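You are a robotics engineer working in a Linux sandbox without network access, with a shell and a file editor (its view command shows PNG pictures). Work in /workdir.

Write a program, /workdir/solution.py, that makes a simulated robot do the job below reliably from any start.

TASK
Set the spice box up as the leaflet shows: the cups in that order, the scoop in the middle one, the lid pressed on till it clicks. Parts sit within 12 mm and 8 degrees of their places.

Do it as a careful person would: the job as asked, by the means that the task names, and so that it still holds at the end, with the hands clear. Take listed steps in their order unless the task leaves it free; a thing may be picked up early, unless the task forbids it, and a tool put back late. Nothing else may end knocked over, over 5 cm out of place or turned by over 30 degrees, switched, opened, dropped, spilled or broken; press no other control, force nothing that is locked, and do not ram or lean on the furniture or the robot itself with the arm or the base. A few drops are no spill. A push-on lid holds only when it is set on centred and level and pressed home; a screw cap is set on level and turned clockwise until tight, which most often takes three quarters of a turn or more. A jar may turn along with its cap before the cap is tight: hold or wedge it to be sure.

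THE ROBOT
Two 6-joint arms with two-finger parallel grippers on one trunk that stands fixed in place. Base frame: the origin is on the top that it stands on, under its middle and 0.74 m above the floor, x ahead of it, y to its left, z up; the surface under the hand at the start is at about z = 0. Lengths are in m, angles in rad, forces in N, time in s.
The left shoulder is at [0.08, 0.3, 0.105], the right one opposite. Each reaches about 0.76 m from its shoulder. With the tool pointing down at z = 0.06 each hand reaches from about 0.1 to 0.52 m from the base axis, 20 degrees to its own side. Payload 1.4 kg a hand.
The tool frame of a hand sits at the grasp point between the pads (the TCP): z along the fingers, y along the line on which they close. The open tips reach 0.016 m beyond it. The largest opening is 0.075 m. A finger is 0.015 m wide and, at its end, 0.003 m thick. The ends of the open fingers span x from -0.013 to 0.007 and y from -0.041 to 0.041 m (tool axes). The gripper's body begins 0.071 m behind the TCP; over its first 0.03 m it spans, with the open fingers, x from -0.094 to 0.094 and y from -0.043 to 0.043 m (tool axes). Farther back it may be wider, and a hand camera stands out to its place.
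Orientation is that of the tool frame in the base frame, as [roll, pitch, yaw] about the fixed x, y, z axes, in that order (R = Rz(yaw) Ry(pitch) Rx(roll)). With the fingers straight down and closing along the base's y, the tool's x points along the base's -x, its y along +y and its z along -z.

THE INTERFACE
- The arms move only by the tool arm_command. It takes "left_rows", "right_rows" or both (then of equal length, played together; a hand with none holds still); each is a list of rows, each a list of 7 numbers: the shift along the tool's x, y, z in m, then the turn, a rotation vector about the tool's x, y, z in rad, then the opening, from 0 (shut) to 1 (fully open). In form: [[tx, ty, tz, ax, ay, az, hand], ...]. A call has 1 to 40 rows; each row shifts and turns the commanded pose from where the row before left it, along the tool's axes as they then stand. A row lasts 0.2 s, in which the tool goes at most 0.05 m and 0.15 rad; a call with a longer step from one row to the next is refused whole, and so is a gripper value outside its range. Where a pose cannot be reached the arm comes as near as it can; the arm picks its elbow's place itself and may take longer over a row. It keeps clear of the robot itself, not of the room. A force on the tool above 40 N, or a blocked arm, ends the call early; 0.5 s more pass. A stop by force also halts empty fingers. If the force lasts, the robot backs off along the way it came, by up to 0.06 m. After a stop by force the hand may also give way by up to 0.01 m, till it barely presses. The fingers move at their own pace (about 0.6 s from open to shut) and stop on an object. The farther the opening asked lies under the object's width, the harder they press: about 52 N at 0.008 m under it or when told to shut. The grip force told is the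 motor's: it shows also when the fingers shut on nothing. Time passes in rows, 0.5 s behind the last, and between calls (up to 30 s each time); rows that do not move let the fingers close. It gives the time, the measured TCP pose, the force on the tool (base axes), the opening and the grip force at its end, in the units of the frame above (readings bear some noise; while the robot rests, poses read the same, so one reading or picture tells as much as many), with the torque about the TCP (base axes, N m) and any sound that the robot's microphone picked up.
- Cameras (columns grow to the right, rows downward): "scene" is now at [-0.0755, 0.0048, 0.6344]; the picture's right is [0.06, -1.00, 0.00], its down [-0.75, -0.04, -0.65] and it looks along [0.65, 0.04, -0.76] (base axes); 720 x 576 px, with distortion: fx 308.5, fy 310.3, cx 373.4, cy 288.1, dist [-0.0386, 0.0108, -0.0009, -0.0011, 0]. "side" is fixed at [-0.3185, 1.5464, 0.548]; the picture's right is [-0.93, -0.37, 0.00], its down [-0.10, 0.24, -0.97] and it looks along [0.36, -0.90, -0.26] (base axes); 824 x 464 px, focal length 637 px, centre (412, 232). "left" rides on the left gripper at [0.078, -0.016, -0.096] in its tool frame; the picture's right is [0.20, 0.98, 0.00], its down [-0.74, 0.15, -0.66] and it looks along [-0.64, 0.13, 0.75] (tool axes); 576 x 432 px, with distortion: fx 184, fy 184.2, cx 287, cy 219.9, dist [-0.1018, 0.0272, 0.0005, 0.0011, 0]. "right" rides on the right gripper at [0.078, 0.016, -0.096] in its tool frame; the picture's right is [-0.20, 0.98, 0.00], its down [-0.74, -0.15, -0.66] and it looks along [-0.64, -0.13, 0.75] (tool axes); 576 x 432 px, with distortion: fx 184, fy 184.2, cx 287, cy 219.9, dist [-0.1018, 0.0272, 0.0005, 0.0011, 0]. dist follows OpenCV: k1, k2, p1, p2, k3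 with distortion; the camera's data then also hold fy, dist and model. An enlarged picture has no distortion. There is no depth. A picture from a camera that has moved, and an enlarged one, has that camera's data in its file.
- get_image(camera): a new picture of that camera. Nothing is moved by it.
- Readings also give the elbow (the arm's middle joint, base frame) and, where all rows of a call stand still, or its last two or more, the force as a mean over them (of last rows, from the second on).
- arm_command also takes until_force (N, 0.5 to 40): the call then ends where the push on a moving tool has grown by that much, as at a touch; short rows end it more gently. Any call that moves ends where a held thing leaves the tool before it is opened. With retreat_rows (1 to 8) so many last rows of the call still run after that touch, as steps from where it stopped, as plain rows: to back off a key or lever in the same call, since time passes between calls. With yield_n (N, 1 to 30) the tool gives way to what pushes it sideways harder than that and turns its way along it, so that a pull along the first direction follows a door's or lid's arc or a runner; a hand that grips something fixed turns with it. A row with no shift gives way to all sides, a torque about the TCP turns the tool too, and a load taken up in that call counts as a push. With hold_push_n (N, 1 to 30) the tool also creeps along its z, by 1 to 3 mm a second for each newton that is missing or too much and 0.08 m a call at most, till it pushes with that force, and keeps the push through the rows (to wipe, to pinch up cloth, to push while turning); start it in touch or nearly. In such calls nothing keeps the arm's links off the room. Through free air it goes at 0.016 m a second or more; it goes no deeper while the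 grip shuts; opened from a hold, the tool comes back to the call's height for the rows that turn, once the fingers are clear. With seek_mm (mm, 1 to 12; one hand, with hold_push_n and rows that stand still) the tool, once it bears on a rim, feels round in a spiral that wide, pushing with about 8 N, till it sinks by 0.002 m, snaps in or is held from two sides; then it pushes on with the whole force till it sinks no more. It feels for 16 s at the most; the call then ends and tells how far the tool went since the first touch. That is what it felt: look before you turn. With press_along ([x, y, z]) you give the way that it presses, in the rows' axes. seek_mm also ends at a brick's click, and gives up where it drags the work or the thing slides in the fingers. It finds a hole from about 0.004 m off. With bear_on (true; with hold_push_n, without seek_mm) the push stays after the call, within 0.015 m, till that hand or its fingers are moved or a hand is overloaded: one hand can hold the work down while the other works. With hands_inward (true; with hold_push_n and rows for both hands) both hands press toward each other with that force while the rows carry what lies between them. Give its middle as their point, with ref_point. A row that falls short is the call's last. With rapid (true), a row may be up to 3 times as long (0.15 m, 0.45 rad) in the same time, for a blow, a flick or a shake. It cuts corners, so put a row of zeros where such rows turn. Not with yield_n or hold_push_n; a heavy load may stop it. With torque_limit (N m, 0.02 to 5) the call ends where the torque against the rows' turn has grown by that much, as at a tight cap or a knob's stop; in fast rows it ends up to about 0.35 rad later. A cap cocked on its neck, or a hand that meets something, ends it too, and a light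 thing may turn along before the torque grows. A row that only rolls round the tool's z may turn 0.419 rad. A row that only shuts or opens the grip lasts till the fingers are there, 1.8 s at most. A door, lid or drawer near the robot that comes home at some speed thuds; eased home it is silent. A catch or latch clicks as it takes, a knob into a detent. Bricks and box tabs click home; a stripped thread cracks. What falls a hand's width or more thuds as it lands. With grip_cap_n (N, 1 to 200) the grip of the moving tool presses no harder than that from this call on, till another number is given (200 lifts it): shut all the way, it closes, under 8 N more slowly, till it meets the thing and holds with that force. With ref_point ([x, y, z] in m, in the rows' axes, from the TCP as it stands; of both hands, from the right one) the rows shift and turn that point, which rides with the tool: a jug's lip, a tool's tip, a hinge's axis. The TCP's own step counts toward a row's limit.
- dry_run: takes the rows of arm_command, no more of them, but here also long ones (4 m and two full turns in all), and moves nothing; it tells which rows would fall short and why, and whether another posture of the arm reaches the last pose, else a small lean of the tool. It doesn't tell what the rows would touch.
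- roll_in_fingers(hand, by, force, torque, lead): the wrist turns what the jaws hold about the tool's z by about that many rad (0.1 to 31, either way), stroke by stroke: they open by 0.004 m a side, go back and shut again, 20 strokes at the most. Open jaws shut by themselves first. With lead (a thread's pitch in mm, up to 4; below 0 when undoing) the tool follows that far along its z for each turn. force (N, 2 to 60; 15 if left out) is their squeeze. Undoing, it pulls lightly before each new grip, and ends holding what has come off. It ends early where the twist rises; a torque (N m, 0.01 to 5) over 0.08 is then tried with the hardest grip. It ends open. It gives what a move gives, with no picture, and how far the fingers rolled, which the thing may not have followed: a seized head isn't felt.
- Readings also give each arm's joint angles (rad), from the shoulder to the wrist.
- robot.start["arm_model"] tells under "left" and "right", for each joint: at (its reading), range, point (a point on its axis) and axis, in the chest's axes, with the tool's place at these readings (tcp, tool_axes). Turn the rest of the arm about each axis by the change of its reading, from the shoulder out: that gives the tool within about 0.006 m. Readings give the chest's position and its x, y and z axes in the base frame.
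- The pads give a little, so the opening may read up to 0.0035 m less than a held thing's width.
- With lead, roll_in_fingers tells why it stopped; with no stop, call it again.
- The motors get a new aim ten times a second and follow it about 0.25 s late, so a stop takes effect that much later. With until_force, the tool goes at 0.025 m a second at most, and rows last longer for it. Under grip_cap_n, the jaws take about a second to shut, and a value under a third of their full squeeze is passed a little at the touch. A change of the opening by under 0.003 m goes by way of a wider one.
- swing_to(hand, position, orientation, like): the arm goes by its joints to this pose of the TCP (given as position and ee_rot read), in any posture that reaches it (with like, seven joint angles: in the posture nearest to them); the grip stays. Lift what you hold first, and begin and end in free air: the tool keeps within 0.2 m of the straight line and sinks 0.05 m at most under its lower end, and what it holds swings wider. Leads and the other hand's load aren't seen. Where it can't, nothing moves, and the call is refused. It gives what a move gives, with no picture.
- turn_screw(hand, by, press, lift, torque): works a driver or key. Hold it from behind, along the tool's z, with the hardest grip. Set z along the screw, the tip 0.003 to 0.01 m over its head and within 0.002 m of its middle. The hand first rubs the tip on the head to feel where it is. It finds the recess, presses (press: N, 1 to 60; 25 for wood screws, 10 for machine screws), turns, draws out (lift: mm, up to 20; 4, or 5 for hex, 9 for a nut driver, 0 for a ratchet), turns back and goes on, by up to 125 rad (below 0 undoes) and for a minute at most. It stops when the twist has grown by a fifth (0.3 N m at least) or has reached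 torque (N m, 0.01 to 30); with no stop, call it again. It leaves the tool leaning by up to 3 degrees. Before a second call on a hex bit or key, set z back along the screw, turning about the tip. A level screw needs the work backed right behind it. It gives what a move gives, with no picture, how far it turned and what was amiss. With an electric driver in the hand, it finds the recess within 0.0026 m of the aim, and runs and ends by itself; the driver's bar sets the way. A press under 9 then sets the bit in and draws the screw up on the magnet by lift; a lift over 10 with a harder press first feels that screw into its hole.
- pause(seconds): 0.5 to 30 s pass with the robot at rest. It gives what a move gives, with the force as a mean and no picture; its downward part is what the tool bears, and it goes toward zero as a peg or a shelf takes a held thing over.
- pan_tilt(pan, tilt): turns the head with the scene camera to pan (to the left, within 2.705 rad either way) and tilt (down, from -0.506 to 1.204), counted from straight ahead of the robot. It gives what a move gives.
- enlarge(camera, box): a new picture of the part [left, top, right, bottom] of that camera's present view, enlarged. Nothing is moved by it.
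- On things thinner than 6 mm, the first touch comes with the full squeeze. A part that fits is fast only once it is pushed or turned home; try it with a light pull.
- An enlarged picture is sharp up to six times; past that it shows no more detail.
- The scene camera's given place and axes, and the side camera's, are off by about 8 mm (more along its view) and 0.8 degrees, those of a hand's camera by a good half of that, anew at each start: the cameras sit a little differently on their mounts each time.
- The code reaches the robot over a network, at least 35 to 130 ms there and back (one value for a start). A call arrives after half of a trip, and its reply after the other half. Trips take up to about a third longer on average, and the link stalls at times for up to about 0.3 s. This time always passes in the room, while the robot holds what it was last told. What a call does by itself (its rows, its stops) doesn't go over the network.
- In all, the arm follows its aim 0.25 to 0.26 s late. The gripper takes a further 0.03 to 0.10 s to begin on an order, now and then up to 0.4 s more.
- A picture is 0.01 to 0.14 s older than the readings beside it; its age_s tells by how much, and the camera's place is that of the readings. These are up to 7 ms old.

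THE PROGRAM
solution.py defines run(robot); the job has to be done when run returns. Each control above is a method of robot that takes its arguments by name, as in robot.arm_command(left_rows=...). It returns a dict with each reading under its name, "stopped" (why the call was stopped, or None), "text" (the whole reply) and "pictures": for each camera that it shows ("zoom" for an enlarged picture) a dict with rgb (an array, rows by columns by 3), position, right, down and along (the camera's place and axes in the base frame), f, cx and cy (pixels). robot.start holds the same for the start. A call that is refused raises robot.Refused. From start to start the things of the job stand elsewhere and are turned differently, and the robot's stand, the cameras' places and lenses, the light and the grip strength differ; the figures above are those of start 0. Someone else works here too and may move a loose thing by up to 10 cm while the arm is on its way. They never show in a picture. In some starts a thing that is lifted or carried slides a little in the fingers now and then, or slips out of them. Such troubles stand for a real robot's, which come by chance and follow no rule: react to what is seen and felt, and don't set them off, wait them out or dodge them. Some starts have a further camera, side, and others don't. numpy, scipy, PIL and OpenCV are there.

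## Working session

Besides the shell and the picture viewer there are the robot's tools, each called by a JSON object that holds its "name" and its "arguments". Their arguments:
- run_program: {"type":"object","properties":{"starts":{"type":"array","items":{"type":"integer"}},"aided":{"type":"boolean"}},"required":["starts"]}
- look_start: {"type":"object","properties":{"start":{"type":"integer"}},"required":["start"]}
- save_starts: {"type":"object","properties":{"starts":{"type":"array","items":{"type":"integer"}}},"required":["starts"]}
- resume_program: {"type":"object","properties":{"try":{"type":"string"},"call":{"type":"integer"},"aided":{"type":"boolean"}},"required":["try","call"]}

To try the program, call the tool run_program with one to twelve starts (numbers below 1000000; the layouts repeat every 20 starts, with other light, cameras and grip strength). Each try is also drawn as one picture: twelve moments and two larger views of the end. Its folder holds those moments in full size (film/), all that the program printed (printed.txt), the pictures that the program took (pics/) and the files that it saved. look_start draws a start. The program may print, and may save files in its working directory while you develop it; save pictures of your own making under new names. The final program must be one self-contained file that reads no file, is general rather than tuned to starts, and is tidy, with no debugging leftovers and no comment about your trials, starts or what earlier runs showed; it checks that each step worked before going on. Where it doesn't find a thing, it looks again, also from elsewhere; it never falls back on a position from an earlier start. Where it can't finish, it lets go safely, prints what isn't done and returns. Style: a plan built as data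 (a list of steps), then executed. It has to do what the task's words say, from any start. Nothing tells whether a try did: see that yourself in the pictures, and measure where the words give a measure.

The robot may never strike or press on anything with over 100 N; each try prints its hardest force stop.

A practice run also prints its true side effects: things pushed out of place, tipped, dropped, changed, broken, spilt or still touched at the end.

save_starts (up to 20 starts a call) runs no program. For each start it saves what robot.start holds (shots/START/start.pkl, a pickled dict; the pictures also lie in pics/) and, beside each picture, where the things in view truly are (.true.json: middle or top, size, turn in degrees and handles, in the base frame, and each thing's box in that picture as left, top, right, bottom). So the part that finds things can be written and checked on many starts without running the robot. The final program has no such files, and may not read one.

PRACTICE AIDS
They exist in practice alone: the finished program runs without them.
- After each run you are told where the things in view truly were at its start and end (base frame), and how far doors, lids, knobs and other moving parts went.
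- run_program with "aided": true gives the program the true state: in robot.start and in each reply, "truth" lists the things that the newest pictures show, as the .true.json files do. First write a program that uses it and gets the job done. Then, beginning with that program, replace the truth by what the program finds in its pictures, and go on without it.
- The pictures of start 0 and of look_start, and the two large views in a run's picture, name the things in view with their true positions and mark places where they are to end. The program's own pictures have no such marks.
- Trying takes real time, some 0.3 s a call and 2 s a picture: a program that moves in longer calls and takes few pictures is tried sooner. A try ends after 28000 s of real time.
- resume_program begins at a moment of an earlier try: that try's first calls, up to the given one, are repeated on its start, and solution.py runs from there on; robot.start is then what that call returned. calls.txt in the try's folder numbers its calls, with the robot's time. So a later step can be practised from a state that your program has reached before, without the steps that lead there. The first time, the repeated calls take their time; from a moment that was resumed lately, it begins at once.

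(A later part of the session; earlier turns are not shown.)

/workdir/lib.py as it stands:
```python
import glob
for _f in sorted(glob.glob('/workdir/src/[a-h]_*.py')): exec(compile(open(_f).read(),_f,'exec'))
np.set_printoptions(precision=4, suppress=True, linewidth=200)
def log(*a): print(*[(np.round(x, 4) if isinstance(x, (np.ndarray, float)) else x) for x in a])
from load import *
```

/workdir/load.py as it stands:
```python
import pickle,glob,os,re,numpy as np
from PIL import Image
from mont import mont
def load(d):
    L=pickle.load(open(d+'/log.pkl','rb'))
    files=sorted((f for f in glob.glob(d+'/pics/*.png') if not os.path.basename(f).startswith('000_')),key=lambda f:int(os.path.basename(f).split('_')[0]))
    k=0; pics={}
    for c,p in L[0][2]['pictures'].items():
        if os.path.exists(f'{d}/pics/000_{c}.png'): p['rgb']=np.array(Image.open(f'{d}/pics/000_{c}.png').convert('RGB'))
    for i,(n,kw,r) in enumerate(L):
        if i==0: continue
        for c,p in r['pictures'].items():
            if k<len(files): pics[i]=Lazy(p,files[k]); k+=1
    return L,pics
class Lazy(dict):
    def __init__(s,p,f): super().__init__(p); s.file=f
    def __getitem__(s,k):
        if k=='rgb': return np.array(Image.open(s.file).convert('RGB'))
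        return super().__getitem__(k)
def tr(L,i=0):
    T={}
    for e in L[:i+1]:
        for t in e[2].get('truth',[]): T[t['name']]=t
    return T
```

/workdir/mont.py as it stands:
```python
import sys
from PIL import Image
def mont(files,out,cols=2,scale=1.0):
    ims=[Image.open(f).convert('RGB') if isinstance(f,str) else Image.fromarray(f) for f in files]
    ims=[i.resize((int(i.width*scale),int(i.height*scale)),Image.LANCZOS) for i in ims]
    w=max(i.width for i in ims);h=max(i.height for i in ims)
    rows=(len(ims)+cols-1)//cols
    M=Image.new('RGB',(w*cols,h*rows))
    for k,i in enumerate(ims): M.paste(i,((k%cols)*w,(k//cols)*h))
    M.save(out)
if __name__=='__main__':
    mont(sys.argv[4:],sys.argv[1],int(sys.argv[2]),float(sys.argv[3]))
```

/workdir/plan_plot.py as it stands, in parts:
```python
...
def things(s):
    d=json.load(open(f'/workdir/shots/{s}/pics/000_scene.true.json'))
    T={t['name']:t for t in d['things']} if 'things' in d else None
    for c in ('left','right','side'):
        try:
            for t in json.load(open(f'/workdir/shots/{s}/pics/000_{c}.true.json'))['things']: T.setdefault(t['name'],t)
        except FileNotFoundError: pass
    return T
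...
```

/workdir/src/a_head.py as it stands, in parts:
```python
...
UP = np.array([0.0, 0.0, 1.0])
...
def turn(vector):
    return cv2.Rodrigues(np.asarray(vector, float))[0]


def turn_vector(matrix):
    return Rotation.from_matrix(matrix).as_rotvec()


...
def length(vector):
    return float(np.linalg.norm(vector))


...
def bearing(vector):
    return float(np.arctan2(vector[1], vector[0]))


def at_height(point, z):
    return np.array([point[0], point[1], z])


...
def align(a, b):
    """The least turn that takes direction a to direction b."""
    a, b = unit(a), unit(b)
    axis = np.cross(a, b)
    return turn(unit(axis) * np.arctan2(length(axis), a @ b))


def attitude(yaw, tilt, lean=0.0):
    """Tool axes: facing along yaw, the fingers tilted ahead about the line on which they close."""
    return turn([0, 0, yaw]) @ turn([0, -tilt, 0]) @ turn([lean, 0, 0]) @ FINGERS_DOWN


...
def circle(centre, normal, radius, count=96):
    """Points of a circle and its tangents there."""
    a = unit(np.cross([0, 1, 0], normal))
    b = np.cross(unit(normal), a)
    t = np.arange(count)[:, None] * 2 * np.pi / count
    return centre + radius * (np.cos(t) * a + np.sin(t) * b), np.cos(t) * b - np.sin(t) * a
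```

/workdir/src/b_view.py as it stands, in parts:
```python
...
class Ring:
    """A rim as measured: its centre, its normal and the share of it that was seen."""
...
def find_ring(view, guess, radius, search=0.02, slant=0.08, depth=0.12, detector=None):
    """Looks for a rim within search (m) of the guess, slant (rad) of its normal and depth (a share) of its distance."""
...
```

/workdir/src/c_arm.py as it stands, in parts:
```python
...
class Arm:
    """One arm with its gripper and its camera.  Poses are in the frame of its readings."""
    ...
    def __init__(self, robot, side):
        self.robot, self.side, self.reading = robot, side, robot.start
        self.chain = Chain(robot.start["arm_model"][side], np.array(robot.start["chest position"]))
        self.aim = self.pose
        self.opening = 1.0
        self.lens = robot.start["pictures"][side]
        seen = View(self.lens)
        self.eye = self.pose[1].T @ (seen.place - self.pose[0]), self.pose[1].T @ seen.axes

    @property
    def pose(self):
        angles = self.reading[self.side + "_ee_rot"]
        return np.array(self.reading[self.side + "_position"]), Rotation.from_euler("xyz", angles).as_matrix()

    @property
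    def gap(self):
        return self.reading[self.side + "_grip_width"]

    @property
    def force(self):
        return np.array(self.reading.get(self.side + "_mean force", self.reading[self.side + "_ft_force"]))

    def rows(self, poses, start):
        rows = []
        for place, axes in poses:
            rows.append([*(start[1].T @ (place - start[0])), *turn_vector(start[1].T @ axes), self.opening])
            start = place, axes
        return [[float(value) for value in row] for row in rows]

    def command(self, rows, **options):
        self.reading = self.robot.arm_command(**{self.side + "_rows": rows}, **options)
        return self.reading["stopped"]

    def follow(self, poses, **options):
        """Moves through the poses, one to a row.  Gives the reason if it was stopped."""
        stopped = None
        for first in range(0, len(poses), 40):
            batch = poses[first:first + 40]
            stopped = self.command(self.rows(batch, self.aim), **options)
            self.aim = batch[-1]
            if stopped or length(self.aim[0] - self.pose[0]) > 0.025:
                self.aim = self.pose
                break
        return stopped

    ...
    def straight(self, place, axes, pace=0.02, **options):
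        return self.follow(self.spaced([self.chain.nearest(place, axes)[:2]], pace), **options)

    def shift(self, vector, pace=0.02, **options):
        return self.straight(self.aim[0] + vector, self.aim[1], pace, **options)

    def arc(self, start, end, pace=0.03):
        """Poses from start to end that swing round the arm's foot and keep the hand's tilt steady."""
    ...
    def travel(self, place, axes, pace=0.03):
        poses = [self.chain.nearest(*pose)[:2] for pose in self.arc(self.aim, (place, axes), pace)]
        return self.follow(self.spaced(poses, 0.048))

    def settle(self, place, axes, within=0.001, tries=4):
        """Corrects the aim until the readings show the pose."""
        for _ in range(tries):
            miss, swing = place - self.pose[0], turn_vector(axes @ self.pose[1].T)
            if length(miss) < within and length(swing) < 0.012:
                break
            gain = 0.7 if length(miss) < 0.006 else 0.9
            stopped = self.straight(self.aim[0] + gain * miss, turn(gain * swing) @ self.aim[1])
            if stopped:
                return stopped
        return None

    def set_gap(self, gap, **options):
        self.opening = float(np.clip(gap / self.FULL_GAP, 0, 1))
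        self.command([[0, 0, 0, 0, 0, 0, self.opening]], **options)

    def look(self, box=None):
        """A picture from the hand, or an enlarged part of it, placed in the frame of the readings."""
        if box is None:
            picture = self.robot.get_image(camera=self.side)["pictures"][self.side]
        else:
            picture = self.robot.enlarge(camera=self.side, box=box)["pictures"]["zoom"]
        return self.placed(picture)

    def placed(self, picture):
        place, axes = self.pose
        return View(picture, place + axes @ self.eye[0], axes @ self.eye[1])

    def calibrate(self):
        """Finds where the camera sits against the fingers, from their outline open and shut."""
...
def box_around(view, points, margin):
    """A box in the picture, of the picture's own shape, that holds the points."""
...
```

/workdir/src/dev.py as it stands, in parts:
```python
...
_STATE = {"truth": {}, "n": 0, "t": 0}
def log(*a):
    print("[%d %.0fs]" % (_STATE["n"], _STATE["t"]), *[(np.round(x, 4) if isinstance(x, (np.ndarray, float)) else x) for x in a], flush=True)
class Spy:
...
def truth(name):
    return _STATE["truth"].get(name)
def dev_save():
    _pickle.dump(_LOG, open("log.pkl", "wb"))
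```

{"name": "run_program", "arguments": {"starts": [2], "aided": true}}

```text
start 2: the program ran to its end; ended at 8 s after 97 calls; force stops 0; side effects: none; picture: runs/008_start2/film.png
truly, at the start (base frame, m): round spice tin middle [0.373, 0.037, 0.025], turned -88.0 degrees; turmeric cup middle [0.237, 0.537, 0.021], turned 144.0 degrees; red chilli cup middle [0.606, 0.316, 0.021], turned -6.0 degrees; coconut cup middle [0.174, 0.357, 0.021], turned -167.0 degrees; mustard seed cup middle [0.442, 0.505, 0.021], turned 114.0 degrees; pink salt cup middle [0.165, 0.263, 0.021], turned -129.0 degrees; cardamom cup middle [0.189, 0.148, 0.021], turned 71.0 degrees; cumin cup middle [0.372, 0.269, 0.025], turned 105.0 degrees; spice scoop middle [0.221, -0.164, 0.006], turned 8.0 degrees; spice tin lid middle [0.396, -0.207, 0.023], turned -91.0 degrees; teal tray middle [0.378, -0.237, 0.006], turned -91.0 degrees; blue tray middle [0.369, 0.335, 0.006], turned -90.0 degrees; blue basket middle [0.414, -0.688, 0.018], turned 0.0 degrees; leaflet middle [0.641, 0.04, 0.133], turned -92.0 degrees; folded yellow t-shirt middle [0.187, -0.655, 0.01], turned -91.0 degrees; folded yellow t-shirt middle [0.183, -0.659, 0.03], turned -89.0 degrees
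truly, at the end (base frame, m): round spice tin middle [0.373, 0.037, 0.025], turned -88.0 degrees; turmeric cup middle [0.237, 0.537, 0.021], turned 144.0 degrees; red chilli cup middle [0.606, 0.316, 0.021], turned -6.0 degrees; coconut cup middle [0.174, 0.357, 0.021], turned -167.0 degrees; mustard seed cup middle [0.442, 0.505, 0.021], turned 114.0 degrees; pink salt cup middle [0.165, 0.263, 0.021], turned -129.0 degrees; cardamom cup middle [0.189, 0.148, 0.021], turned 71.0 degrees; cumin cup middle [0.372, 0.269, 0.025], turned 105.0 degrees; spice scoop middle [0.221, -0.164, 0.006], turned 8.0 degrees; spice tin lid middle [0.396, -0.207, 0.023], turned -91.0 degrees; teal tray middle [0.378, -0.237, 0.006], turned -91.0 degrees; blue tray middle [0.369, 0.335, 0.006], turned -90.0 degrees; blue basket middle [0.414, -0.688, 0.018], turned 0.0 degrees; leaflet middle [0.641, 0.04, 0.133], turned -92.0 degrees; folded yellow t-shirt middle [0.187, -0.655, 0.01], turned -91.0 degrees; folded yellow t-shirt middle [0.183, -0.659, 0.03], turned -89.0 degrees
 short by 0.084 m and 0.0 rad; no clear posture reaches the last pose from here; it does wit
0.13
   -0.35
   0.00 every row is in reach
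   0.00 every row is in reach
   0.00 every row is in reach
   0.00 every row is in reach
0.13
   -0.17
   0.00 left hand would fall short: row 3 (row 3: the arm would meet the robot's body; short by 0.015 m and 0.0 rad; no clear posture reaches the last pose from here; it does wit
   0.00 every row is in reach
   0.00 every row is in reach
   0.00 every row is in reach
0.13
   0.0
   0.00 left hand would fall short: row 3 (row 3: the arm would meet the robot's body; short by 0.042 m and 0.0 rad; no clear posture reaches the last pose from here; it does wit
   0.00 every row is in reach
   0.00 left hand would fall short: row 3 (row 3: the arm would meet the robot's body; short by 0.02 m and 0.0 rad; no clear posture reaches the last pose from here; it does with
   0.00 left hand would fall short: row 3 (row 3: the arm would meet the robot's body; short by 0.015 m and 0.0 rad; no clear posture reaches the last pose from here; it does wit
0.13
   0.17
   0.00 left hand would fall short: row 3 (row 3: the arm would meet the robot's body; short by 0.064 m and 0.0 rad; no clear posture reaches the last pose from here; it does wit
   0.00 every row is in reach
   0.00 left hand would fall short: row 3 (row 3: the arm would meet the robot's body; short by 0.024 m and 0.0 rad; no clear posture reaches the last pose from here; it does wit
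   0.00 left hand would fall short: row 3 (row 3: the arm would meet the robot's body; short by 0.02 m and 0.0 rad; no clear posture reaches the last pose from here; it does with
0.15
   -0.35
   0.00 every row is in reach
   0.00 every row is in reach
   0.00 every row is in reach
   0.00 every row is in reach
0.15
   -0.17
   0.00 every row is in reach
   0.00 every row is in reach
   0.00 every row is in reach
   0.00 every row is in reach
0.15
   0.0
   0.00 left hand would fall short: row 3 (row 3: the arm would meet the robot's body; short by 0.021 m and 0.0 rad; no clear posture reaches the last pose from here; it does wit
   0.00 every row is in reach
   0.00 every row is in reach
   0.00 every row is in reach
0.15
   0.17
   0.00 left hand would fall short: row 3 (row 3: the arm would meet the robot's body; short by 0.049 m and 0.0 rad; no clear posture reaches the last pose from here; it does wit
   0.00 every row is in reach
   0.00 every row is in reach
   0.00 every row is in reach
```

```bash
cd /workdir && python3 - <<'E'
from load import *
import re
L,p=load('runs/008_start2')
D=[e for e in L if e[0]=='dry_run']
print(D[0][2].keys()); print(D[0][2]['text'][:700]); print(D[-1][2]['text'][:300])
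i=0
for r in (0.07, 0.09, 0.10, 0.11, 0.13, 0.15):
    for tilt in (-0.35, -0.17, 0.0, 0.17):
        o=[]
        for k in range(4):
            t=D[i][2]['text']; i+=1
            m=re.findall(r"row (\d): (.*?); short by ([\d.]+) m",t)
            o.append('ok' if not m else ','.join(f"{a}{'B' if 'body' in b else 'S' if 'itself' in b else '?'}{c}" for a,b,c in m))
        print(r,tilt,o)
E
```

```text
dict_keys(['stopped', 'text', 'left hand would fall short', 'truth', 'pictures'])
left hand would fall short: row 2, 3 (row 2: joint 4 at its end (1 is at the shoulder); short by 0.033 m and 0.0 rad; no clear posture reaches the last pose from here; it does with the tool turned by [0.349, 0.367, -0.122] rad about the base axes)
every row is in reach
0.07 -0.35 ['2?0.033', '2?0.033', '2B0.035', '2B0.034']
0.07 -0.17 ['3B0.085', '2B0.031', '2B0.037', '2B0.035']
0.07 0.0 ['2B0.013', '2B0.028', '2B0.039', '2B0.037']
0.07 0.17 ['2B0.027', '2B0.026', '2B0.04', '2B0.04']
0.09 -0.35 ['2?0.013', '2?0.012', '2B0.015', '2B0.014']
0.09 -0.17 ['3B0.068', '2B0.011', '2B0.018', '2B0.015']
0.09 0.0 ['3B0.08', '2B0.009', '2B0.02', '2B0.018']
0.09 0.17 ['2B0.008', '2B0.006', '2B0.021', '2B0.02']
0.1 -0.35 ['3B0.03', '3B0.083', '2B0.006', '2B0.004']
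0.1 -0.17 ['3B0.054', 'ok', '2B0.007', '2B0.005']
0.1 0.0 ['3B0.072', '3B0.055', '2B0.01', '2B0.009']
0.1 0.17 ['3B0.084', '3B0.065', '2B0.011', '2B0.01']
0.11 -0.35 ['3B0.012', 'ok', '3B0.066', '3B0.069']
0.11 -0.17 ['3B0.038', 'ok', '3B0.07', '3B0.065']
0.11 0.0 ['3B0.06', 'ok', '3B0.081', '3B0.073']
0.11 0.17 ['3B0.076', '3B0.028', '3B0.08', '3B0.084']
0.13 -0.35 ['ok', 'ok', 'ok', 'ok']
0.13 -0.17 ['3B0.015', 'ok', 'ok', 'ok']
0.13 0.0 ['3B0.042', 'ok', '3B0.02', '3B0.015']
0.13 0.17 ['3B0.064', 'ok', '3B0.024', '3B0.02']
0.15 -0.35 ['ok', 'ok', 'ok', 'ok']
0.15 -0.17 ['ok', 'ok', 'ok', 'ok']
0.15 0.0 ['3B0.021', 'ok', 'ok', 'ok']
0.15 0.17 ['3B0.049', 'ok', 'ok', 'ok']
```

```bash
cd /workdir
python3 - <<'E'
import re
s=open('/workdir/src/c_arm.py').read()
s=s.replace('''        self.aim = self.pose
        self.opening = 1.0
''','''        self.level = np.eye(3)
        self.aim = self.read_pose
        self.opening = 1.0
''')
s=s.replace('''    @property
    def pose(self):
        angles = self.reading[self.side + "_ee_rot"]
        return np.array(self.reading[self.side + "_position"]), Rotation.from_euler("xyz", angles).as_matrix()
''','''    @property
    def read_pose(self):
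        angles = self.reading[self.side + "_ee_rot"]
        return np.array(self.reading[self.side + "_position"]), Rotation.from_euler("xyz", angles).as_matrix()

    @property
    def pose(self):
        """The pose as read, its attitude set right by what the camera last saw of a level rim."""
        place, axes = self.read_pose
        return place, self.level @ axes

    def relevel(self, ring):
        """Takes a rim as level from now on.  Gives the function that carries measured points over."""
        change, place = align(ring.normal, UP), self.pose[0]
        self.level = change @ self.level
        return lambda point: place + change @ (point - place)
''')
s=s.replace('''length(self.aim[0] - self.pose[0]) > 0.025:
                self.aim = self.pose''','''length(self.aim[0] - self.pose[0]) > 0.025:
                self.aim = self.read_pose''')
s=s.replace('''            stopped = self.straight(self.aim[0] + gain * miss, turn(gain * swing) @ self.aim[1])''','''            stopped = self.straight(self.aim[0] + gain * miss, turn(gain * self.level.T @ swing) @ self.aim[1])''')
s=s.replace("for pose in self.arc(self.aim, (place, axes), pace)]","for pose in self.arc(self.aim, (place, self.level.T @ axes), pace)]")
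open('/workdir/src/c_arm.py','w').write(s)
E
cat > src/x_probe.py <<'E'
TIP = np.array([0.001, 0, 0.016])
def sight(a, c, search, slant=0.08):
    v = a.look(box_around(a.placed(a.lens), circle(c, UP, 0.03 + search)[0], 4))
    return find_ring(v, Ring(c), 0.02725, search, slant, depth=0.12 if search > 0.01 else 0.02)
def rel(a, ring):
    p, R = a.pose
    return (ring.centre - p - R @ TIP) * 1000
def run(robot):
    robot = Spy(robot)
    try:
        a = Arm(robot, "left")
        a.calibrate()
        cups = [t for n, t in _STATE["truth"].items() if n.endswith("cup")]
        cups.sort(key=lambda t: abs(length((np.array(t["centre"]) - a.chain.foot)[:2]) - 0.33))
        for k, (t, depth, force, tilt) in enumerate(zip(cups, (0.018, 0.014, 0.010, 0.010), (30, 30, 30, 12), (0.0, 0.35, 0.35, 0.35))):
            name = t["name"]
            c = at_height(t["centre"], t["foot_top_z"][1])
            R = attitude(bearing(c - a.chain.foot), tilt)
            a.travel(c + 0.045 * UP - R @ TIP, R)
            ring = sight(a, c, 0.025)
            c = a.relevel(ring)(ring.centre)
            log(name, "seen", ring.seen, "level", np.degrees(turn_vector(a.level)), "off", (c - at_height(t["centre"], t["foot_top_z"][1])) * 1000)
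            a.settle(c + 0.008 * UP - R @ TIP, R, 0.002, 2)
            ring = sight(a, c, 0.006, 0.03)
            c2 = a.relevel(ring)(ring.centre)
            log("  second", ring.seen, "level", np.degrees(turn_vector(a.level)), "shift", (c2 - c) * 1000)
            c = c2
            if k == 0:
                a.set_gap(0.051)
                a.settle(c + 0.006 * UP - R @ TIP, R, 0.001, 3)
                log("  before", rel(a, sight(a, c, 0.006, 0.03)), a.force)
                for i in range(7):
                    a.shift(-0.002 * UP)
                    log("  touch", rel(a, sight(a, c, 0.006, 0.03)), a.force, (a.aim[0] - a.pose[0]) * 1000)
                a.shift(0.016 * UP)
                a.set_gap(0.075)
            a.settle(c - depth * UP - R @ TIP, R, 0.0012, 3)
            a.set_gap(0.0, grip_cap_n=force)
            ring = sight(a, c, 0.006, 0.03)
            log("  grip", rel(a, ring), a.gap, a.reading["left_gripper_force"])
            for move in ([0, 0, 0.012], [0.004, 0, 0.01], [-0.004, 0, 0], [0, 0, -0.018]):
                held = a.pose[1].T @ (ring.centre - a.pose[0])
                st = a.shift(np.array(move), 0.008)
                if st: break
                ring = sight(a, a.pose[0] + a.pose[1] @ held, 0.006, 0.03)
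                log("  held", rel(a, ring), np.degrees(ring.normal[:2]), a.gap, truth(name)["foot_top_z"])
            if not st: a.shift(-0.004 * UP)
            a.set_gap(0.075)
            a.shift(0.06 * UP)
    finally:
        dev_save()
E
cat src/a_head.py src/b_view.py src/c_arm.py src/dev.py src/x_probe.py > solution.py
```

```text
(no output)
```

{"name": "run_program", "arguments": {"starts": [0,1,6,9], "aided": true}}

```text
start 0: the program ran to its end; ended at 76 s after 108 calls; force stops 0; side effects: none; picture: runs/009_start0/film.png
truly, at the start (base frame, m): round spice tin middle [0.354, -0.034, 0.025], turned -4.0 degrees; turmeric cup middle [0.578, 0.2, 0.021], turned -34.0 degrees; red chilli cup middle [0.416, 0.182, 0.025], turned 29.0 degrees; coconut cup middle [0.307, 0.278, 0.025], turned -102.0 degrees; mustard seed cup middle [0.283, 0.173, 0.025], turned 108.0 degrees; pink salt cup middle [0.43, 0.407, 0.021], turned -5.0 degrees; cardamom cup middle [0.176, 0.184, 0.021], turned 138.0 degrees; cumin cup middle [0.393, 0.281, 0.025], turned 33.0 degrees; spice scoop middle [0.221, -0.277, 0.008], turned 94.0 degrees; spice tin lid middle [0.378, -0.29, 0.023], turned -89.0 degrees; teal tray middle [0.361, -0.32, 0.006], turned -89.0 degrees; blue tray middle [0.369, 0.235, 0.006], turned -90.0 degrees; leaflet middle [0.64, -0.116, 0.133], turned -90.0 degrees; tea masala tin middle [0.429, 0.342, -0.281], turned -96.0 degrees; sev box middle [0.326, 0.342, -0.293], turned -87.0 degrees; pickle jar middle [0.429, 0.438, -0.28], turned -82.0 degrees
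truly, at the end (base frame, m): round spice tin middle [0.354, -0.034, 0.025], turned -4.0 degrees; turmeric cup middle [0.578, 0.2, 0.021], turned -34.0 degrees; red chilli cup middle [0.413, 0.183, 0.025], turned 29.0 degrees; coconut cup middle [0.307, 0.278, 0.025], turned -102.0 degrees; mustard seed cup middle [0.283, 0.173, 0.025], turned 108.0 degrees; pink salt cup middle [0.428, 0.409, 0.021], turned -5.0 degrees; cardamom cup middle [0.176, 0.184, 0.021], turned 138.0 degrees; cumin cup middle [0.393, 0.282, 0.025], turned 34.0 degrees; spice scoop middle [0.221, -0.277, 0.008], turned 94.0 degrees; spice tin lid middle [0.378, -0.29, 0.023], turned -89.0 degrees; teal tray middle [0.361, -0.32, 0.006], turned -89.0 degrees; blue tray middle [0.369, 0.235, 0.006], turned -90.0 degrees; leaflet middle [0.64, -0.116, 0.133], turned -90.0 degrees; brown carton left bottom flap middle [0.299, 0.095, -0.312], turned to 0.0 degrees (shut 90.0, open 0.0); sev box middle [0.326, 0.342, -0.293], turned -87.0 degrees; brown carton left wall middle [0.379, 0.095, -0.312], turned to 2.0 degrees (shut 90.0, open 0.0)
truly, parts that move: brown carton left wall turns from 90 (shut) to 0 (open) degrees: 2 at the start, 2 to 2 on the way, 2 at the end; brown carton left bottom flap turns from 90 (shut) to 0 (open) degrees: 0 at the start, 0 to 0 on the way, 0 at the end
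 0.0194 -0.5253 -1.6721]
[20 12s]   touch [-1.159  -0.1741 -3.2039] [4.5 0.1 9.9] [ 0.1193 -0.8253 -3.0721]
[22 13s]   touch [-1.1348 -0.1597 -3.2964] [ 3.4 -0.4 13.6] [ 0.3192 -1.2253 -4.5721]
[24 14s]   touch [-1.1418 -0.1565 -3.2434] [ 4.1 -0.8 14.9] [ 0.3191 -1.5253 -6.2722]
[26 15s]   touch [-1.127  -0.1451 -3.2736] [ 3.5 -0.9 19.3] [ 0.6189 -1.2253 -7.7722]
[28 15s]   touch [-1.1331 -0.1717 -3.1368] [ 3.1 -0.8 21.6] [ 1.1188 -1.4253 -8.7722]
[35 21s]   grip [-0.6737  0.3143 16.8976] 0.0553 30.9
[37 22s]   held [-0.9224  0.2465 17.6458] [1.4849 1.2129] 0.0553 [0.013, 0.055]
[39 24s]   held [-1.7918  0.4045 20.4841] [-1.11   -0.6385] 0.0553 [0.024, 0.067]
[41 24s]   held [-1.672   0.3403 20.4415] [-1.1963  0.0676] 0.0553 [0.023, 0.065]
[43 26s]   held [-0.8368  0.2479 17.1619] [1.5289 1.3739] 0.0553 [0.008, 0.051]
[48 30s] red chilli cup seen 1.0 level [1.1962 1.7132 0.0107] off [ 2.2288 -2.1023  1.2611]
[51 32s]   second 1.0 level [1.0757 1.7143 0.0089] shift [-0.0566 -1.5999 -0.6147]
[56 37s]   grip [ 0.7459  0.3122 13.9303] 0.0547 30.4
[58 38s]   held [ 0.7917  0.3014 13.8811] [-0.6055  0.2495] 0.0547 [0.014, 0.057]
[60 39s]   held [ 0.6685  0.368  13.973 ] [-0.7325  0.4148] 0.0547 [0.025, 0.068]
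[62 40s]   held [ 0.7414  0.334  13.9804] [-0.5142  0.3803] 0.0547 [0.024, 0.067]
[64 41s]   held [ 0.8525  0.2852 13.8821] [-0.593   0.1384] 0.0547 [0.008, 0.05]
[69 46s] pink salt cup seen 1.0 level [-0.2952  1.6023 -0.0106] off [ 3.0328  3.8877 -0.5505]
[72 48s]   second 1.0 level [-0.6213  1.674  -0.0149] shift [-0.6647  1.7447  0.1566]
[77 52s]   grip [ 0.5518  0.6538 10.2133] 0.0553 30.3
[79 54s]   held [ 0.5177  0.6724 10.2639] [-0.3497  0.3236] 0.0553 [0.008, 0.05]
[81 54s]   held [ 0.4544  0.6182 10.2835] [-0.6697  0.073 ] 0.0553 [0.021, 0.063]
[83 55s]   held [ 0.4869  0.6554 10.2736] [-0.4882  0.2452] 0.0553 [0.02, 0.063]
[85 57s]   held [ 0.5086  0.675  10.2551] [-0.4613  0.3009] 0.0553 [0.005, 0.047]
[90 63s] mustard seed cup seen 1.0 level [1.3597 1.3868 0.0125] off [ 0.7595 -5.2569  1.4951]
[93 65s]   second 1.0 level [1.4869 1.3325 0.0146] shift [ 0.3274 -0.022   0.0119]
[97 69s]   grip [-0.1348  0.5881  9.5923] 0.0558 9.8
[99 70s]   held [-0.084   0.5452  9.5299] [-0.266   0.2461] 0.0558 [0.015, 0.057]
[101 71s]   held [0.0615 0.5208 9.49  ] [-0.4503  0.5638] 0.0558 [0.024, 0.067]
[103 72s]   held [0.0094 0.5314 9.5138] [-0.5527  0.5847] 0.0558 [0.025, 0.067]
[105 73s]   held [-0.0405  0.5486  9.5706] [-0.217   0.2087] 0.0558 [0.007, 0.05]

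start 1: the program ran to its end; ended at 75 s after 104 calls; force stops 0; side effects: none; picture: runs/009_start1/film.png
truly, at the start (base frame, m): round spice tin middle [0.292, -0.061, 0.025], turned -97.0 degrees; turmeric cup middle [0.312, 0.252, 0.025], turned 2.0 degrees; red chilli cup middle [0.452, 0.157, 0.025], turned 139.0 degrees; coconut cup middle [0.273, 0.336, 0.025], turned 21.0 degrees; mustard seed cup middle [0.162, 0.208, 0.021], turned -69.0 degrees; pink salt cup middle [0.537, 0.24, 0.021], turned -91.0 degrees; cardamom cup middle [0.335, 0.141, 0.025], turned 132.0 degrees; cumin cup middle [0.446, 0.252, 0.025], turned 64.0 degrees; spice scoop middle [0.249, -0.338, 0.008], turned 52.0 degrees; spice tin lid middle [0.406, -0.292, 0.023], turned -89.0 degrees; teal tray middle [0.388, -0.322, 0.006], turned -89.0 degrees; blue tray middle [0.369, 0.235, 0.006], turned -90.0 degrees; leaflet middle [0.64, -0.031, 0.133], turned -90.0 degrees; sev box middle [0.326, 0.342, -0.293], turned -87.0 degrees; pickle jar middle [0.429, 0.438, -0.28], turned -82.0 degrees
truly, at the end (base frame, m): round spice tin middle [0.292, -0.061, 0.025], turned -97.0 degrees; turmeric cup middle [0.31, 0.254, 0.025], turned 2.0 degrees; red chilli cup middle [0.451, 0.159, 0.025], turned 139.0 degrees; coconut cup middle [0.273, 0.336, 0.025], turned 21.0 degrees; mustard seed cup middle [0.162, 0.208, 0.021], turned -69.0 degrees; pink salt cup middle [0.537, 0.24, 0.021], turned -91.0 degrees; cardamom cup middle [0.336, 0.142, 0.025], turned 132.0 degrees; cumin cup middle [0.444, 0.253, 0.025], turned 64.0 degrees; spice scoop middle [0.249, -0.338, 0.008], turned 52.0 degrees; spice tin lid middle [0.406, -0.292, 0.023], turned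 -89.0 degrees; teal tray middle [0.388, -0.322, 0.006], turned -89.0 degrees; blue tray middle [0.369, 0.235, 0.006], turned -90.0 degrees; leaflet middle [0.64, -0.031, 0.133], turned -90.0 degrees
]
[19 12s]   touch [-1.0982  1.4693 -2.1855] [ 0.5 -1.2 10.1] [ 0.0596 -0.3328 -4.1018]
[21 13s]   touch [-1.0183  1.4815 -2.2055] [ 2.7 -1.2 15.5] [ 0.4595 -0.4327 -5.8019]
[23 14s]   touch [-0.6081  1.2042 -3.8392] [ 2.1 -2.3 18.5] [ 0.5594 -0.6327 -7.5019]
[25 15s]   touch [-0.9132  1.3807 -2.5483] [ 2.3 -1.5 22. ] [ 0.8592 -0.7326 -9.102 ]
[27 16s]   touch [-1.0137  1.3857 -2.2312] [ 2.8 -2.6 24.6] [ 2.259  -1.8325 -9.5021]
[33 21s]   grip [-0.703   1.1317 18.3737] 0.0549 26.4
[35 22s]   held [-0.6177  1.0005 18.1112] [-0.2165 -0.8521] 0.0549 [0.012, 0.054]
[37 23s]   held [-0.8477  1.1613 18.5537] [-0.4827 -0.9618] 0.0549 [0.023, 0.065]
[39 24s]   held [-0.859   1.1895 18.5299] [-0.4165 -1.0409] 0.0549 [0.024, 0.066]
[41 26s]   held [-0.6972  1.03   18.2705] [-0.2086 -0.5471] 0.0549 [0.008, 0.05]
[46 30s] cumin cup seen 1.0 level [ 1.5889  0.6958 -0.0164] off [ 3.3859 -0.8165 -1.2662]
[49 32s]   second 1.0 level [ 1.6638  0.9235 -0.0191] shift [ 0.2625  0.8091 -0.6395]
[53 36s]   grip [-0.3508  0.695  13.6987] 0.0551 26.6
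[55 37s]   held [-0.1879  0.6826 13.6854] [-0.269   0.2516] 0.0551 [0.013, 0.056]
[57 38s]   held [-0.1904  0.6739 13.6617] [-0.6359  0.2812] 0.0551 [0.025, 0.067]
[59 39s]   held [-0.1792  0.6385 13.7364] [-0.2948  0.3263] 0.0551 [0.023, 0.066]
[61 41s]   held [-0.2642  0.6902 13.7069] [-0.3788  0.2715] 0.0551 [0.007, 0.05]
[66 46s] turmeric cup seen 0.8646 level [ 1.8023  0.7207 -0.015 ] off [ 2.53   -1.8759 -1.2577]
[69 48s]   second 1.0 level [ 1.7616  0.5867 -0.0132] shift [ 0.2139  0.1741 -0.475 ]
[73 51s]   grip [-0.4486  0.6245  9.9993] 0.0556 27.4
[75 52s]   held [-0.3156  0.6584  9.9049] [-0.2486  0.2677] 0.0556 [0.016, 0.058]
[77 53s]   held [-0.3753  0.6655  9.9067] [-0.5386  0.3479] 0.0556 [0.027, 0.069]
[79 54s]   held [-0.3508  0.6667  9.9015] [-0.4535  0.3321] 0.0556 [0.026, 0.068]
[81 56s]   held [-0.3234  0.6202  9.9322] [-0.1359  0.0554] 0.0556 [0.009, 0.051]
[86 61s] red chilli cup seen 1.0 level [ 1.8389  0.4576 -0.0108] off [ 1.7766 -2.9292 -1.2869]
[89 63s]   second 0.9792 level [ 1.9832  0.2508 -0.0069] shift [ 0.0649  0.3232 -0.4527]
[93 67s]   grip [ 0.9694  0.282  10.8322] 0.0557 9.0
[95 68s]   held [ 1.1284  0.2614 10.7762] [-0.9922  0.4824] 0.0557 [0.012, 0.055]
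[97 69s]   held [ 1.0743  0.2933 10.6808] [-1.2047  0.5044] 0.0557 [0.025, 0.068]
[99 70s]   held [ 1.1618  0.2471 10.6801] [-0.7879  0.4316] 0.0557 [0.023, 0.065]
[101 71s]   held [ 1.0369  0.2796 10.7597] [-1.0719  0.449 ] 0.0557 [0.009, 0.051]

start 6: the program ran to its end; ended at 76 s after 106 calls; force stops 1, the hardest at 43 N; side effects: none; picture: runs/009_start6/film.png
truly, at the start (base frame, m): round spice tin middle [0.379, -0.055, 0.025], turned -176.0 degrees; turmeric cup middle [0.61, 0.298, 0.021], turned 131.0 degrees; red chilli cup middle [0.422, 0.442, 0.021], turned -61.0 degrees; coconut cup middle [0.364, 0.19, 0.025], turned 12.0 degrees; mustard seed cup middle [0.203, 0.216, 0.021], turned -179.0 degrees; pink salt cup middle [0.462, 0.144, 0.025], turned 177.0 degrees; cardamom cup middle [0.194, 0.094, 0.021], turned -71.0 degrees; cumin cup middle [0.373, 0.302, 0.025], turned 26.0 degrees; spice scoop middle [0.154, -0.162, 0.006], turned 82.0 degrees; spice tin lid middle [0.411, -0.363, 0.023], turned 165.0 degrees; blue tray middle [0.369, 0.235, 0.006], turned -90.0 degrees; teal tray middle [0.378, -0.339, 0.006], turned -84.0 degrees; leaflet middle [0.639, 0.007, 0.133], turned -91.0 degrees; tea masala tin middle [0.429, 0.342, -0.281], turned -96.0 degrees
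truly, at the end (base frame, m): round spice tin middle [0.379, -0.055, 0.025], turned -176.0 degrees; turmeric cup middle [0.61, 0.298, 0.021], turned 131.0 degrees; red chilli cup middle [0.422, 0.444, 0.021], turned -60.0 degrees; coconut cup middle [0.362, 0.191, 0.025], turned 11.0 degrees; mustard seed cup middle [0.203, 0.216, 0.021], turned -179.0 degrees; pink salt cup middle [0.462, 0.144, 0.025], turned 177.0 degrees; cardamom cup middle [0.193, 0.095, 0.021], turned -71.0 degrees; cumin cup middle [0.372, 0.302, 0.025], turned 26.0 degrees; spice scoop middle [0.154, -0.162, 0.006], turned 82.0 degrees; spice tin lid middle [0.411, -0.363, 0.023], turned 165.0 degrees; teal tray middle [0.378, -0.339, 0.006], turned -84.0 degrees; blue tray middle [0.369, 0.235, 0.006], turned -90.0 degrees; leaflet middle [0.639, 0.007, 0.133], turned -91.0 degrees
0298 -13.9594]
[24 14s]   touch [ -1.5654   1.0123 -12.6108] [ 6.7 -1.6 37. ] [  0.8168  -0.1701 -15.4594]
[25 15s] STOPPED stopped in row 1 (left hand): the force on the tool passed its limit at 43 N (the readings are from after the stop); the commanded pose is now the measured one
[26 15s]   touch [ -1.3358   0.8719 -12.6556] [ 3.5 -1.1 17.1] [0. 0. 0.]
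[28 16s]   touch [ -1.5145   0.8767 -12.5141] [ 2.9 -1.1 20.7] [-0.  -0.2 -1.2]
[35 22s]   grip [-4.6506  2.6065 18.2417] 0.0539 26.5
[37 23s]   held [-4.6107  2.6236 18.4791] [-0.2649  0.3219] 0.0539 [0.013, 0.055]
[39 24s]   held [-4.6149  2.5633 18.2576] [-0.2926  0.4819] 0.0539 [0.025, 0.068]
[41 25s]   held [-4.5697  2.5604 18.2906] [-0.2687  0.4737] 0.0539 [0.024, 0.066]
[43 26s]   held [-4.6837  2.6212 18.4697] [-0.2683  0.2947] 0.0539 [0.009, 0.051]
[48 30s] cumin cup seen 0.8542 level [ 1.2718  5.4772 -0.057 ] off [3.5389 0.2686 4.8975]
[51 32s]   second 1.0 level [ 1.1688  6.0643 -0.0684] shift [-0.4919  0.5585  3.0675]
[55 36s]   grip [ 0.5332  0.52   13.236 ] 0.0545 26.4
[57 37s]   held [ 0.6068  0.5511 13.1615] [-0.5827  0.0484] 0.0545 [0.014, 0.056]
[59 38s]   held [ 0.5842  0.5309 13.2088] [-0.8757  0.0086] 0.0545 [0.025, 0.067]
[61 39s]   held [ 0.6246  0.5348 13.1999] [-0.7794  0.0037] 0.0545 [0.025, 0.067]
[63 40s]   held [ 0.4536  0.5234 13.2387] [-0.3158 -0.0038] 0.0545 [0.008, 0.05]
[68 46s] red chilli cup seen 1.0 level [-0.9674  5.7918 -0.1788] off [ 1.6583 11.3441  7.8519]
[71 48s]   second 1.0 level [-1.3402  5.8852 -0.1969] shift [-0.8206  1.7721  0.4783]
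[75 51s]   grip [ 0.7614  0.7223 10.6125] 0.0551 31.7
[77 52s]   held [ 0.8925  0.7488 10.5358] [-0.4532 -0.4449] 0.055 [0.009, 0.052]
[79 53s]   held [ 0.8207  0.6969 10.5719] [-0.7271 -0.5737] 0.055 [0.022, 0.064]
[81 54s]   held [ 0.834   0.6684 10.6074] [-0.3226 -0.459 ] 0.055 [0.02, 0.063]
[83 55s]   held [ 0.8066  0.7115 10.583 ] [-0.5428 -0.4798] 0.055 [0.005, 0.047]
[88 62s] cardamom cup seen 0.5625 level [4.7372 2.5266 0.0762] off [-13.2953 -24.3438   8.1354]
[91 65s]   second 0.7083 level [5.4056 2.1261 0.1075] shift [-0.4458 -0.963   0.7871]
[95 68s]   grip [ 1.9477 -2.1365  8.9863] 0.0558 9.4
[97 69s]   held [ 1.9134 -1.9646  9.047 ] [-0.608   1.1093] 0.0558 [0.011, 0.053]
[99 70s]   held [ 1.8656 -1.9068  9.0435] [-0.6692  1.0562] 0.0558 [0.022, 0.064]
[101 71s]   held [ 1.8652 -1.9114  9.0335] [-0.6997  1.1789] 0.0558 [0.022, 0.064]
[103 73s]   held [ 1.903  -2.0228  9.0444] [-0.6238  0.8736] 0.0558 [0.005, 0.048]

start 9: the program ran to its end; ended at 78 s after 105 calls; force stops 0; side effects: none; picture: runs/009_start9/film.png
truly, at the start (base frame, m): round spice tin middle [0.323, -0.035, 0.025], turned 178.0 degrees; turmeric cup middle [0.466, 0.3, 0.025], turned 134.0 degrees; red chilli cup middle [0.468, 0.156, 0.025], turned 157.0 degrees; coconut cup middle [0.328, 0.145, 0.025], turned -115.0 degrees; mustard seed cup middle [0.294, 0.228, 0.025], turned 171.0 degrees; pink salt cup middle [0.362, 0.42, 0.021], turned 148.0 degrees; cardamom cup middle [0.173, 0.19, 0.021], turned 124.0 degrees; cumin cup middle [0.476, 0.025, 0.021], turned 32.0 degrees; spice scoop middle [0.197, -0.216, 0.006], turned 105.0 degrees; spice tin lid middle [0.382, -0.265, 0.023], turned -89.0 degrees; teal tray middle [0.365, -0.295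, 0.006], turned -89.0 degrees; blue tray middle [0.369, 0.235, 0.006], turned -90.0 degrees; leaflet middle [0.634, 0.008, 0.133], turned -90.0 degrees
truly, at the end (base frame, m): round spice tin middle [0.323, -0.035, 0.025], turned 178.0 degrees; turmeric cup middle [0.464, 0.301, 0.025], turned 134.0 degrees; red chilli cup middle [0.468, 0.156, 0.025], turned 157.0 degrees; coconut cup middle [0.327, 0.146, 0.025], turned -115.0 degrees; mustard seed cup middle [0.294, 0.228, 0.025], turned 171.0 degrees; pink salt cup middle [0.362, 0.42, 0.021], turned 148.0 degrees; cardamom cup middle [0.173, 0.19, 0.021], turned 124.0 degrees; cumin cup middle [0.476, 0.025, 0.021], turned 32.0 degrees; spice scoop middle [0.197, -0.216, 0.006], turned 105.0 degrees; spice tin lid middle [0.382, -0.265, 0.023], turned -89.0 degrees; blue tray middle [0.369, 0.235, 0.006], turned -90.0 degrees; teal tray middle [0.365, -0.295, 0.006], turned -89.0 degrees; leaflet middle [0.634, 0.008, 0.133], turned -90.0 degrees
  0.3651 -2.0296]
[19 12s]   touch [ 0.0898 -0.8807 -1.511 ] [ 0.3 -0.4  9.6] [ 0.4514  0.3651 -3.6296]
[21 13s]   touch [ 0.1063 -0.9449 -1.845 ] [ 2.3  0.6 13.6] [ 0.6512  0.665  -5.1296]
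[23 14s]   touch [ 0.2184 -0.9041 -2.0957] [ 3.1  1.2 17.4] [ 0.9509  0.4649 -6.8296]
[25 15s]   touch [ 0.1983 -0.9833 -1.8814] [ 3.3  0.7 21.2] [ 1.2507  0.3648 -8.3296]
[27 16s]   touch [ 0.0686 -0.9835 -1.1104] [ 2.6  0.8 23. ] [ 1.9504  0.6647 -9.3297]
[33 21s]   grip [-0.6645 -0.0325 21.4036] 0.0545 28.7
[35 22s]   held [-0.6833 -0.0949 21.4996] [-2.6389 -1.111 ] 0.0545 [0.009, 0.052]
[37 24s]   held [-0.6514 -0.0304 21.2094] [-2.616  -1.2001] 0.0545 [0.021, 0.063]
[39 25s]   held [-0.5482  0.0291 21.3021] [-2.2758 -1.1405] 0.0545 [0.02, 0.062]
[41 26s]   held [-0.7036 -0.0444 21.2879] [-2.4923 -0.9788] 0.0545 [0.004, 0.047]
[46 32s] coconut cup seen 0.9271 level [-1.0118  1.209   0.0141] off [ 4.7413 -4.1997 -1.5884]
[49 34s]   second 1.0 level [-0.7714  0.9885  0.0147] shift [-0.7023 -1.1626  0.6701]
[54 38s]   grip [-0.1631  0.9169 14.2141] 0.0554 26.0
[56 39s]   held [-0.1337  0.9148 14.2131] [0.03   0.2497] 0.0554 [0.014, 0.056]
[58 40s]   held [-0.099   0.9134 14.1459] [-0.0094  0.2405] 0.0554 [0.025, 0.067]
[60 41s]   held [-0.1306  0.93   14.1839] [0.05   0.2208] 0.0554 [0.025, 0.067]
[62 43s]   held [-0.1462  0.9099 14.2209] [0.0908 0.1535] 0.0554 [0.008, 0.051]
[67 48s] turmeric cup seen 1.0 level [-1.8118  0.6366  0.0033] off [ 3.6019 -1.3454 -2.3351]
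[70 50s]   second 1.0 level [-1.9286  0.8723  0.0064] shift [-0.0925  0.0278  0.4372]
[74 54s]   grip [-0.1435  0.6844  9.2193] 0.0551 25.5
[76 55s]   held [0.0157 0.6517 9.174 ] [-0.4574  0.0306] 0.0551 [0.012, 0.055]
[78 56s]   held [0.0752 0.6394 9.1704] [-0.5399  0.0086] 0.0551 [0.025, 0.067]
[80 57s]   held [0.0395 0.5924 9.2333] [-0.1348 -0.0288] 0.0551 [0.023, 0.066]
[82 59s]   held [-0.007   0.6648  9.1785] [-0.4141  0.0614] 0.0551 [0.008, 0.051]
[87 64s] mustard seed cup seen 1.0 level [-1.3079  1.0506  0.0141] off [ 3.9974 -1.384  -0.7912]
[90 66s]   second 1.0 level [-1.292   1.0479  0.0142] shift [ 0.3642  0.019  -0.3459]
[94 70s]   grip [ 0.1478  0.5813 10.4322] 0.0556 8.7
[96 71s]   held [ 0.2484  0.5767 10.3887] [0.1323 0.2117] 0.0556 [0.015, 0.057]
[98 72s]   held [ 0.2157  0.5835 10.3795] [-0.0627  0.2567] 0.0556 [0.025, 0.067]
[100 73s]   held [ 0.175   0.6033 10.3824] [-0.2455  0.3783] 0.0556 [0.026, 0.068]
[102 74s]   held [ 0.1657  0.5672 10.433 ] [0.0084 0.202 ] 0.0556 [0.009, 0.051]
```

```bash
cd /workdir && for s in 0 1 6 9; do head -7 runs/009_start$s/printed.txt | cut -c1-170; done; python3 - <<'E'
from lib import *
L,p=load('runs/009_start6'); L0,p0=load('runs/009_start0')
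ks=sorted(p); k0=sorted(p0)
print(ks[:16],k0[:18])
mont([p[k]['rgb'] for k in (ks[1],ks[2],ks[3],ks[6])]+[p0[k]['rgb'] for k in (37,39)],'pics/m.png',3,0.9)
E
```

```text
[4 3s] calibrate left [ 6.7265 -2.7821 -3.4776  0.6418 -5.3695  0.9998] 0.9135
[6 4s] cumin cup seen 1.0 level [0.5496 1.8825 0.    ] off [ 0.7488  1.6095 -3.7889]
[9 6s]   second 0.6146 level [1.2088 1.5837 0.0123] shift [ 0.8319 -0.2116  0.1749]
[14 9s]   before [-1.4762 -0.0615 -6.2388] [-3.6  1.1 -1. ]
[16 10s]   touch [-1.4399 -0.0792 -5.5512] [ 0.1 -0.8  0.5] [-0.2806 -0.8253 -1.5721]
[18 11s]   touch [-1.1113 -0.1618 -3.8738] [ 0.4 -0.2  1.1] [ 0.0194 -0.5253 -1.6721]
[20 12s]   touch [-1.159  -0.1741 -3.2039] [4.5 0.1 9.9] [ 0.1193 -0.8253 -3.0721]
[4 2s] calibrate left [  1.8828  -0.6305  -3.6418   0.9083 -11.3838   4.9274] 0.9327
[6 4s] cardamom cup seen 0.6458 level [ 0.6679 -0.1709  0.    ] off [-0.6907 -2.9208 -4.3659]
[9 7s]   second 0.4896 level [ 1.5167 -0.6106  0.0013] shift [-0.7009 -0.9283 -0.1958]
[13 9s]   before [-0.9196  0.8155 -4.1189] [-1.5  0.3 -0.1]
[15 10s]   touch [-0.5931  1.2184 -4.6048] [ 0.8 -0.6  1.2] [ 0.1598 -0.2329 -1.6018]
[17 11s]   touch [-0.6749  1.2278 -3.8047] [ 3.  -1.3  7.7] [ 0.1597 -0.1328 -2.6018]
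[19 12s]   touch [-1.0982  1.4693 -2.1855] [ 0.5 -1.2 10.1] [ 0.0596 -0.3328 -4.1018]
[4 2s] calibrate left [ -5.2043   0.9299  -1.9313  -3.4235 -16.4482 -11.8177] 0.9904
[6 4s] coconut cup seen 0.8229 level [-1.2679  0.1841  0.    ] off [  4.5046 -12.9585  -5.0343]
[9 6s]   second 0.5833 level [1.2701 0.0767 0.0029] shift [-1.5224  1.0012 -8.3727]
[14 9s]   before [ -1.4737   0.9622 -12.6196] [ 2.7  0.1 24.7]
[16 10s]   touch [ -1.4829   0.9668 -12.6764] [ 6.1 -0.9 28.3] [ -0.9827   0.8297 -11.9594]
[18 11s]   touch [ -1.4862   0.9647 -12.6365] [ 6.  -2.1 31.2] [ -0.2828   0.8297 -12.3594]
[20 12s]   touch [ -1.5306   0.9712 -12.6737] [ 5.6 -1.1 30.7] [  0.3171   0.5298 -13.4594]
[4 2s] calibrate left [-0.5161  6.5964 -1.0601 -4.5868 -6.2347 -6.1476] 0.9135
[6 4s] pink salt cup seen 0.6354 level [-1.8531  0.2582  0.    ] off [-1.1475  2.5799 -3.5192]
[9 6s]   second 0.5521 level [-1.9801 -0.3226 -0.0097] shift [ 0.9409  0.4145 -0.5657]
[13 9s]   before [ 0.4032 -0.7528 -4.4622] [-2.  -0.1 -0.9]
[15 10s]   touch [ 0.1541 -0.886  -2.3854] [-0.5  1.   0.9] [ 0.6517  0.2652 -0.7296]
[17 11s]   touch [ 0.0845 -0.9671 -1.8189] [2.9 0.4 7.5] [ 0.3516  0.3651 -2.0296]
[19 12s]   touch [ 0.0898 -0.8807 -1.511 ] [ 0.3 -0.4  9.6] [ 0.4514  0.3651 -3.6296]
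[2, 4, 6, 9, 14, 16, 18, 20, 22, 24, 26, 28, 35, 37, 39, 41] [2, 4, 6, 9, 14, 16, 18, 20, 22, 24, 26, 28, 35, 37, 39, 41, 43, 48]
```

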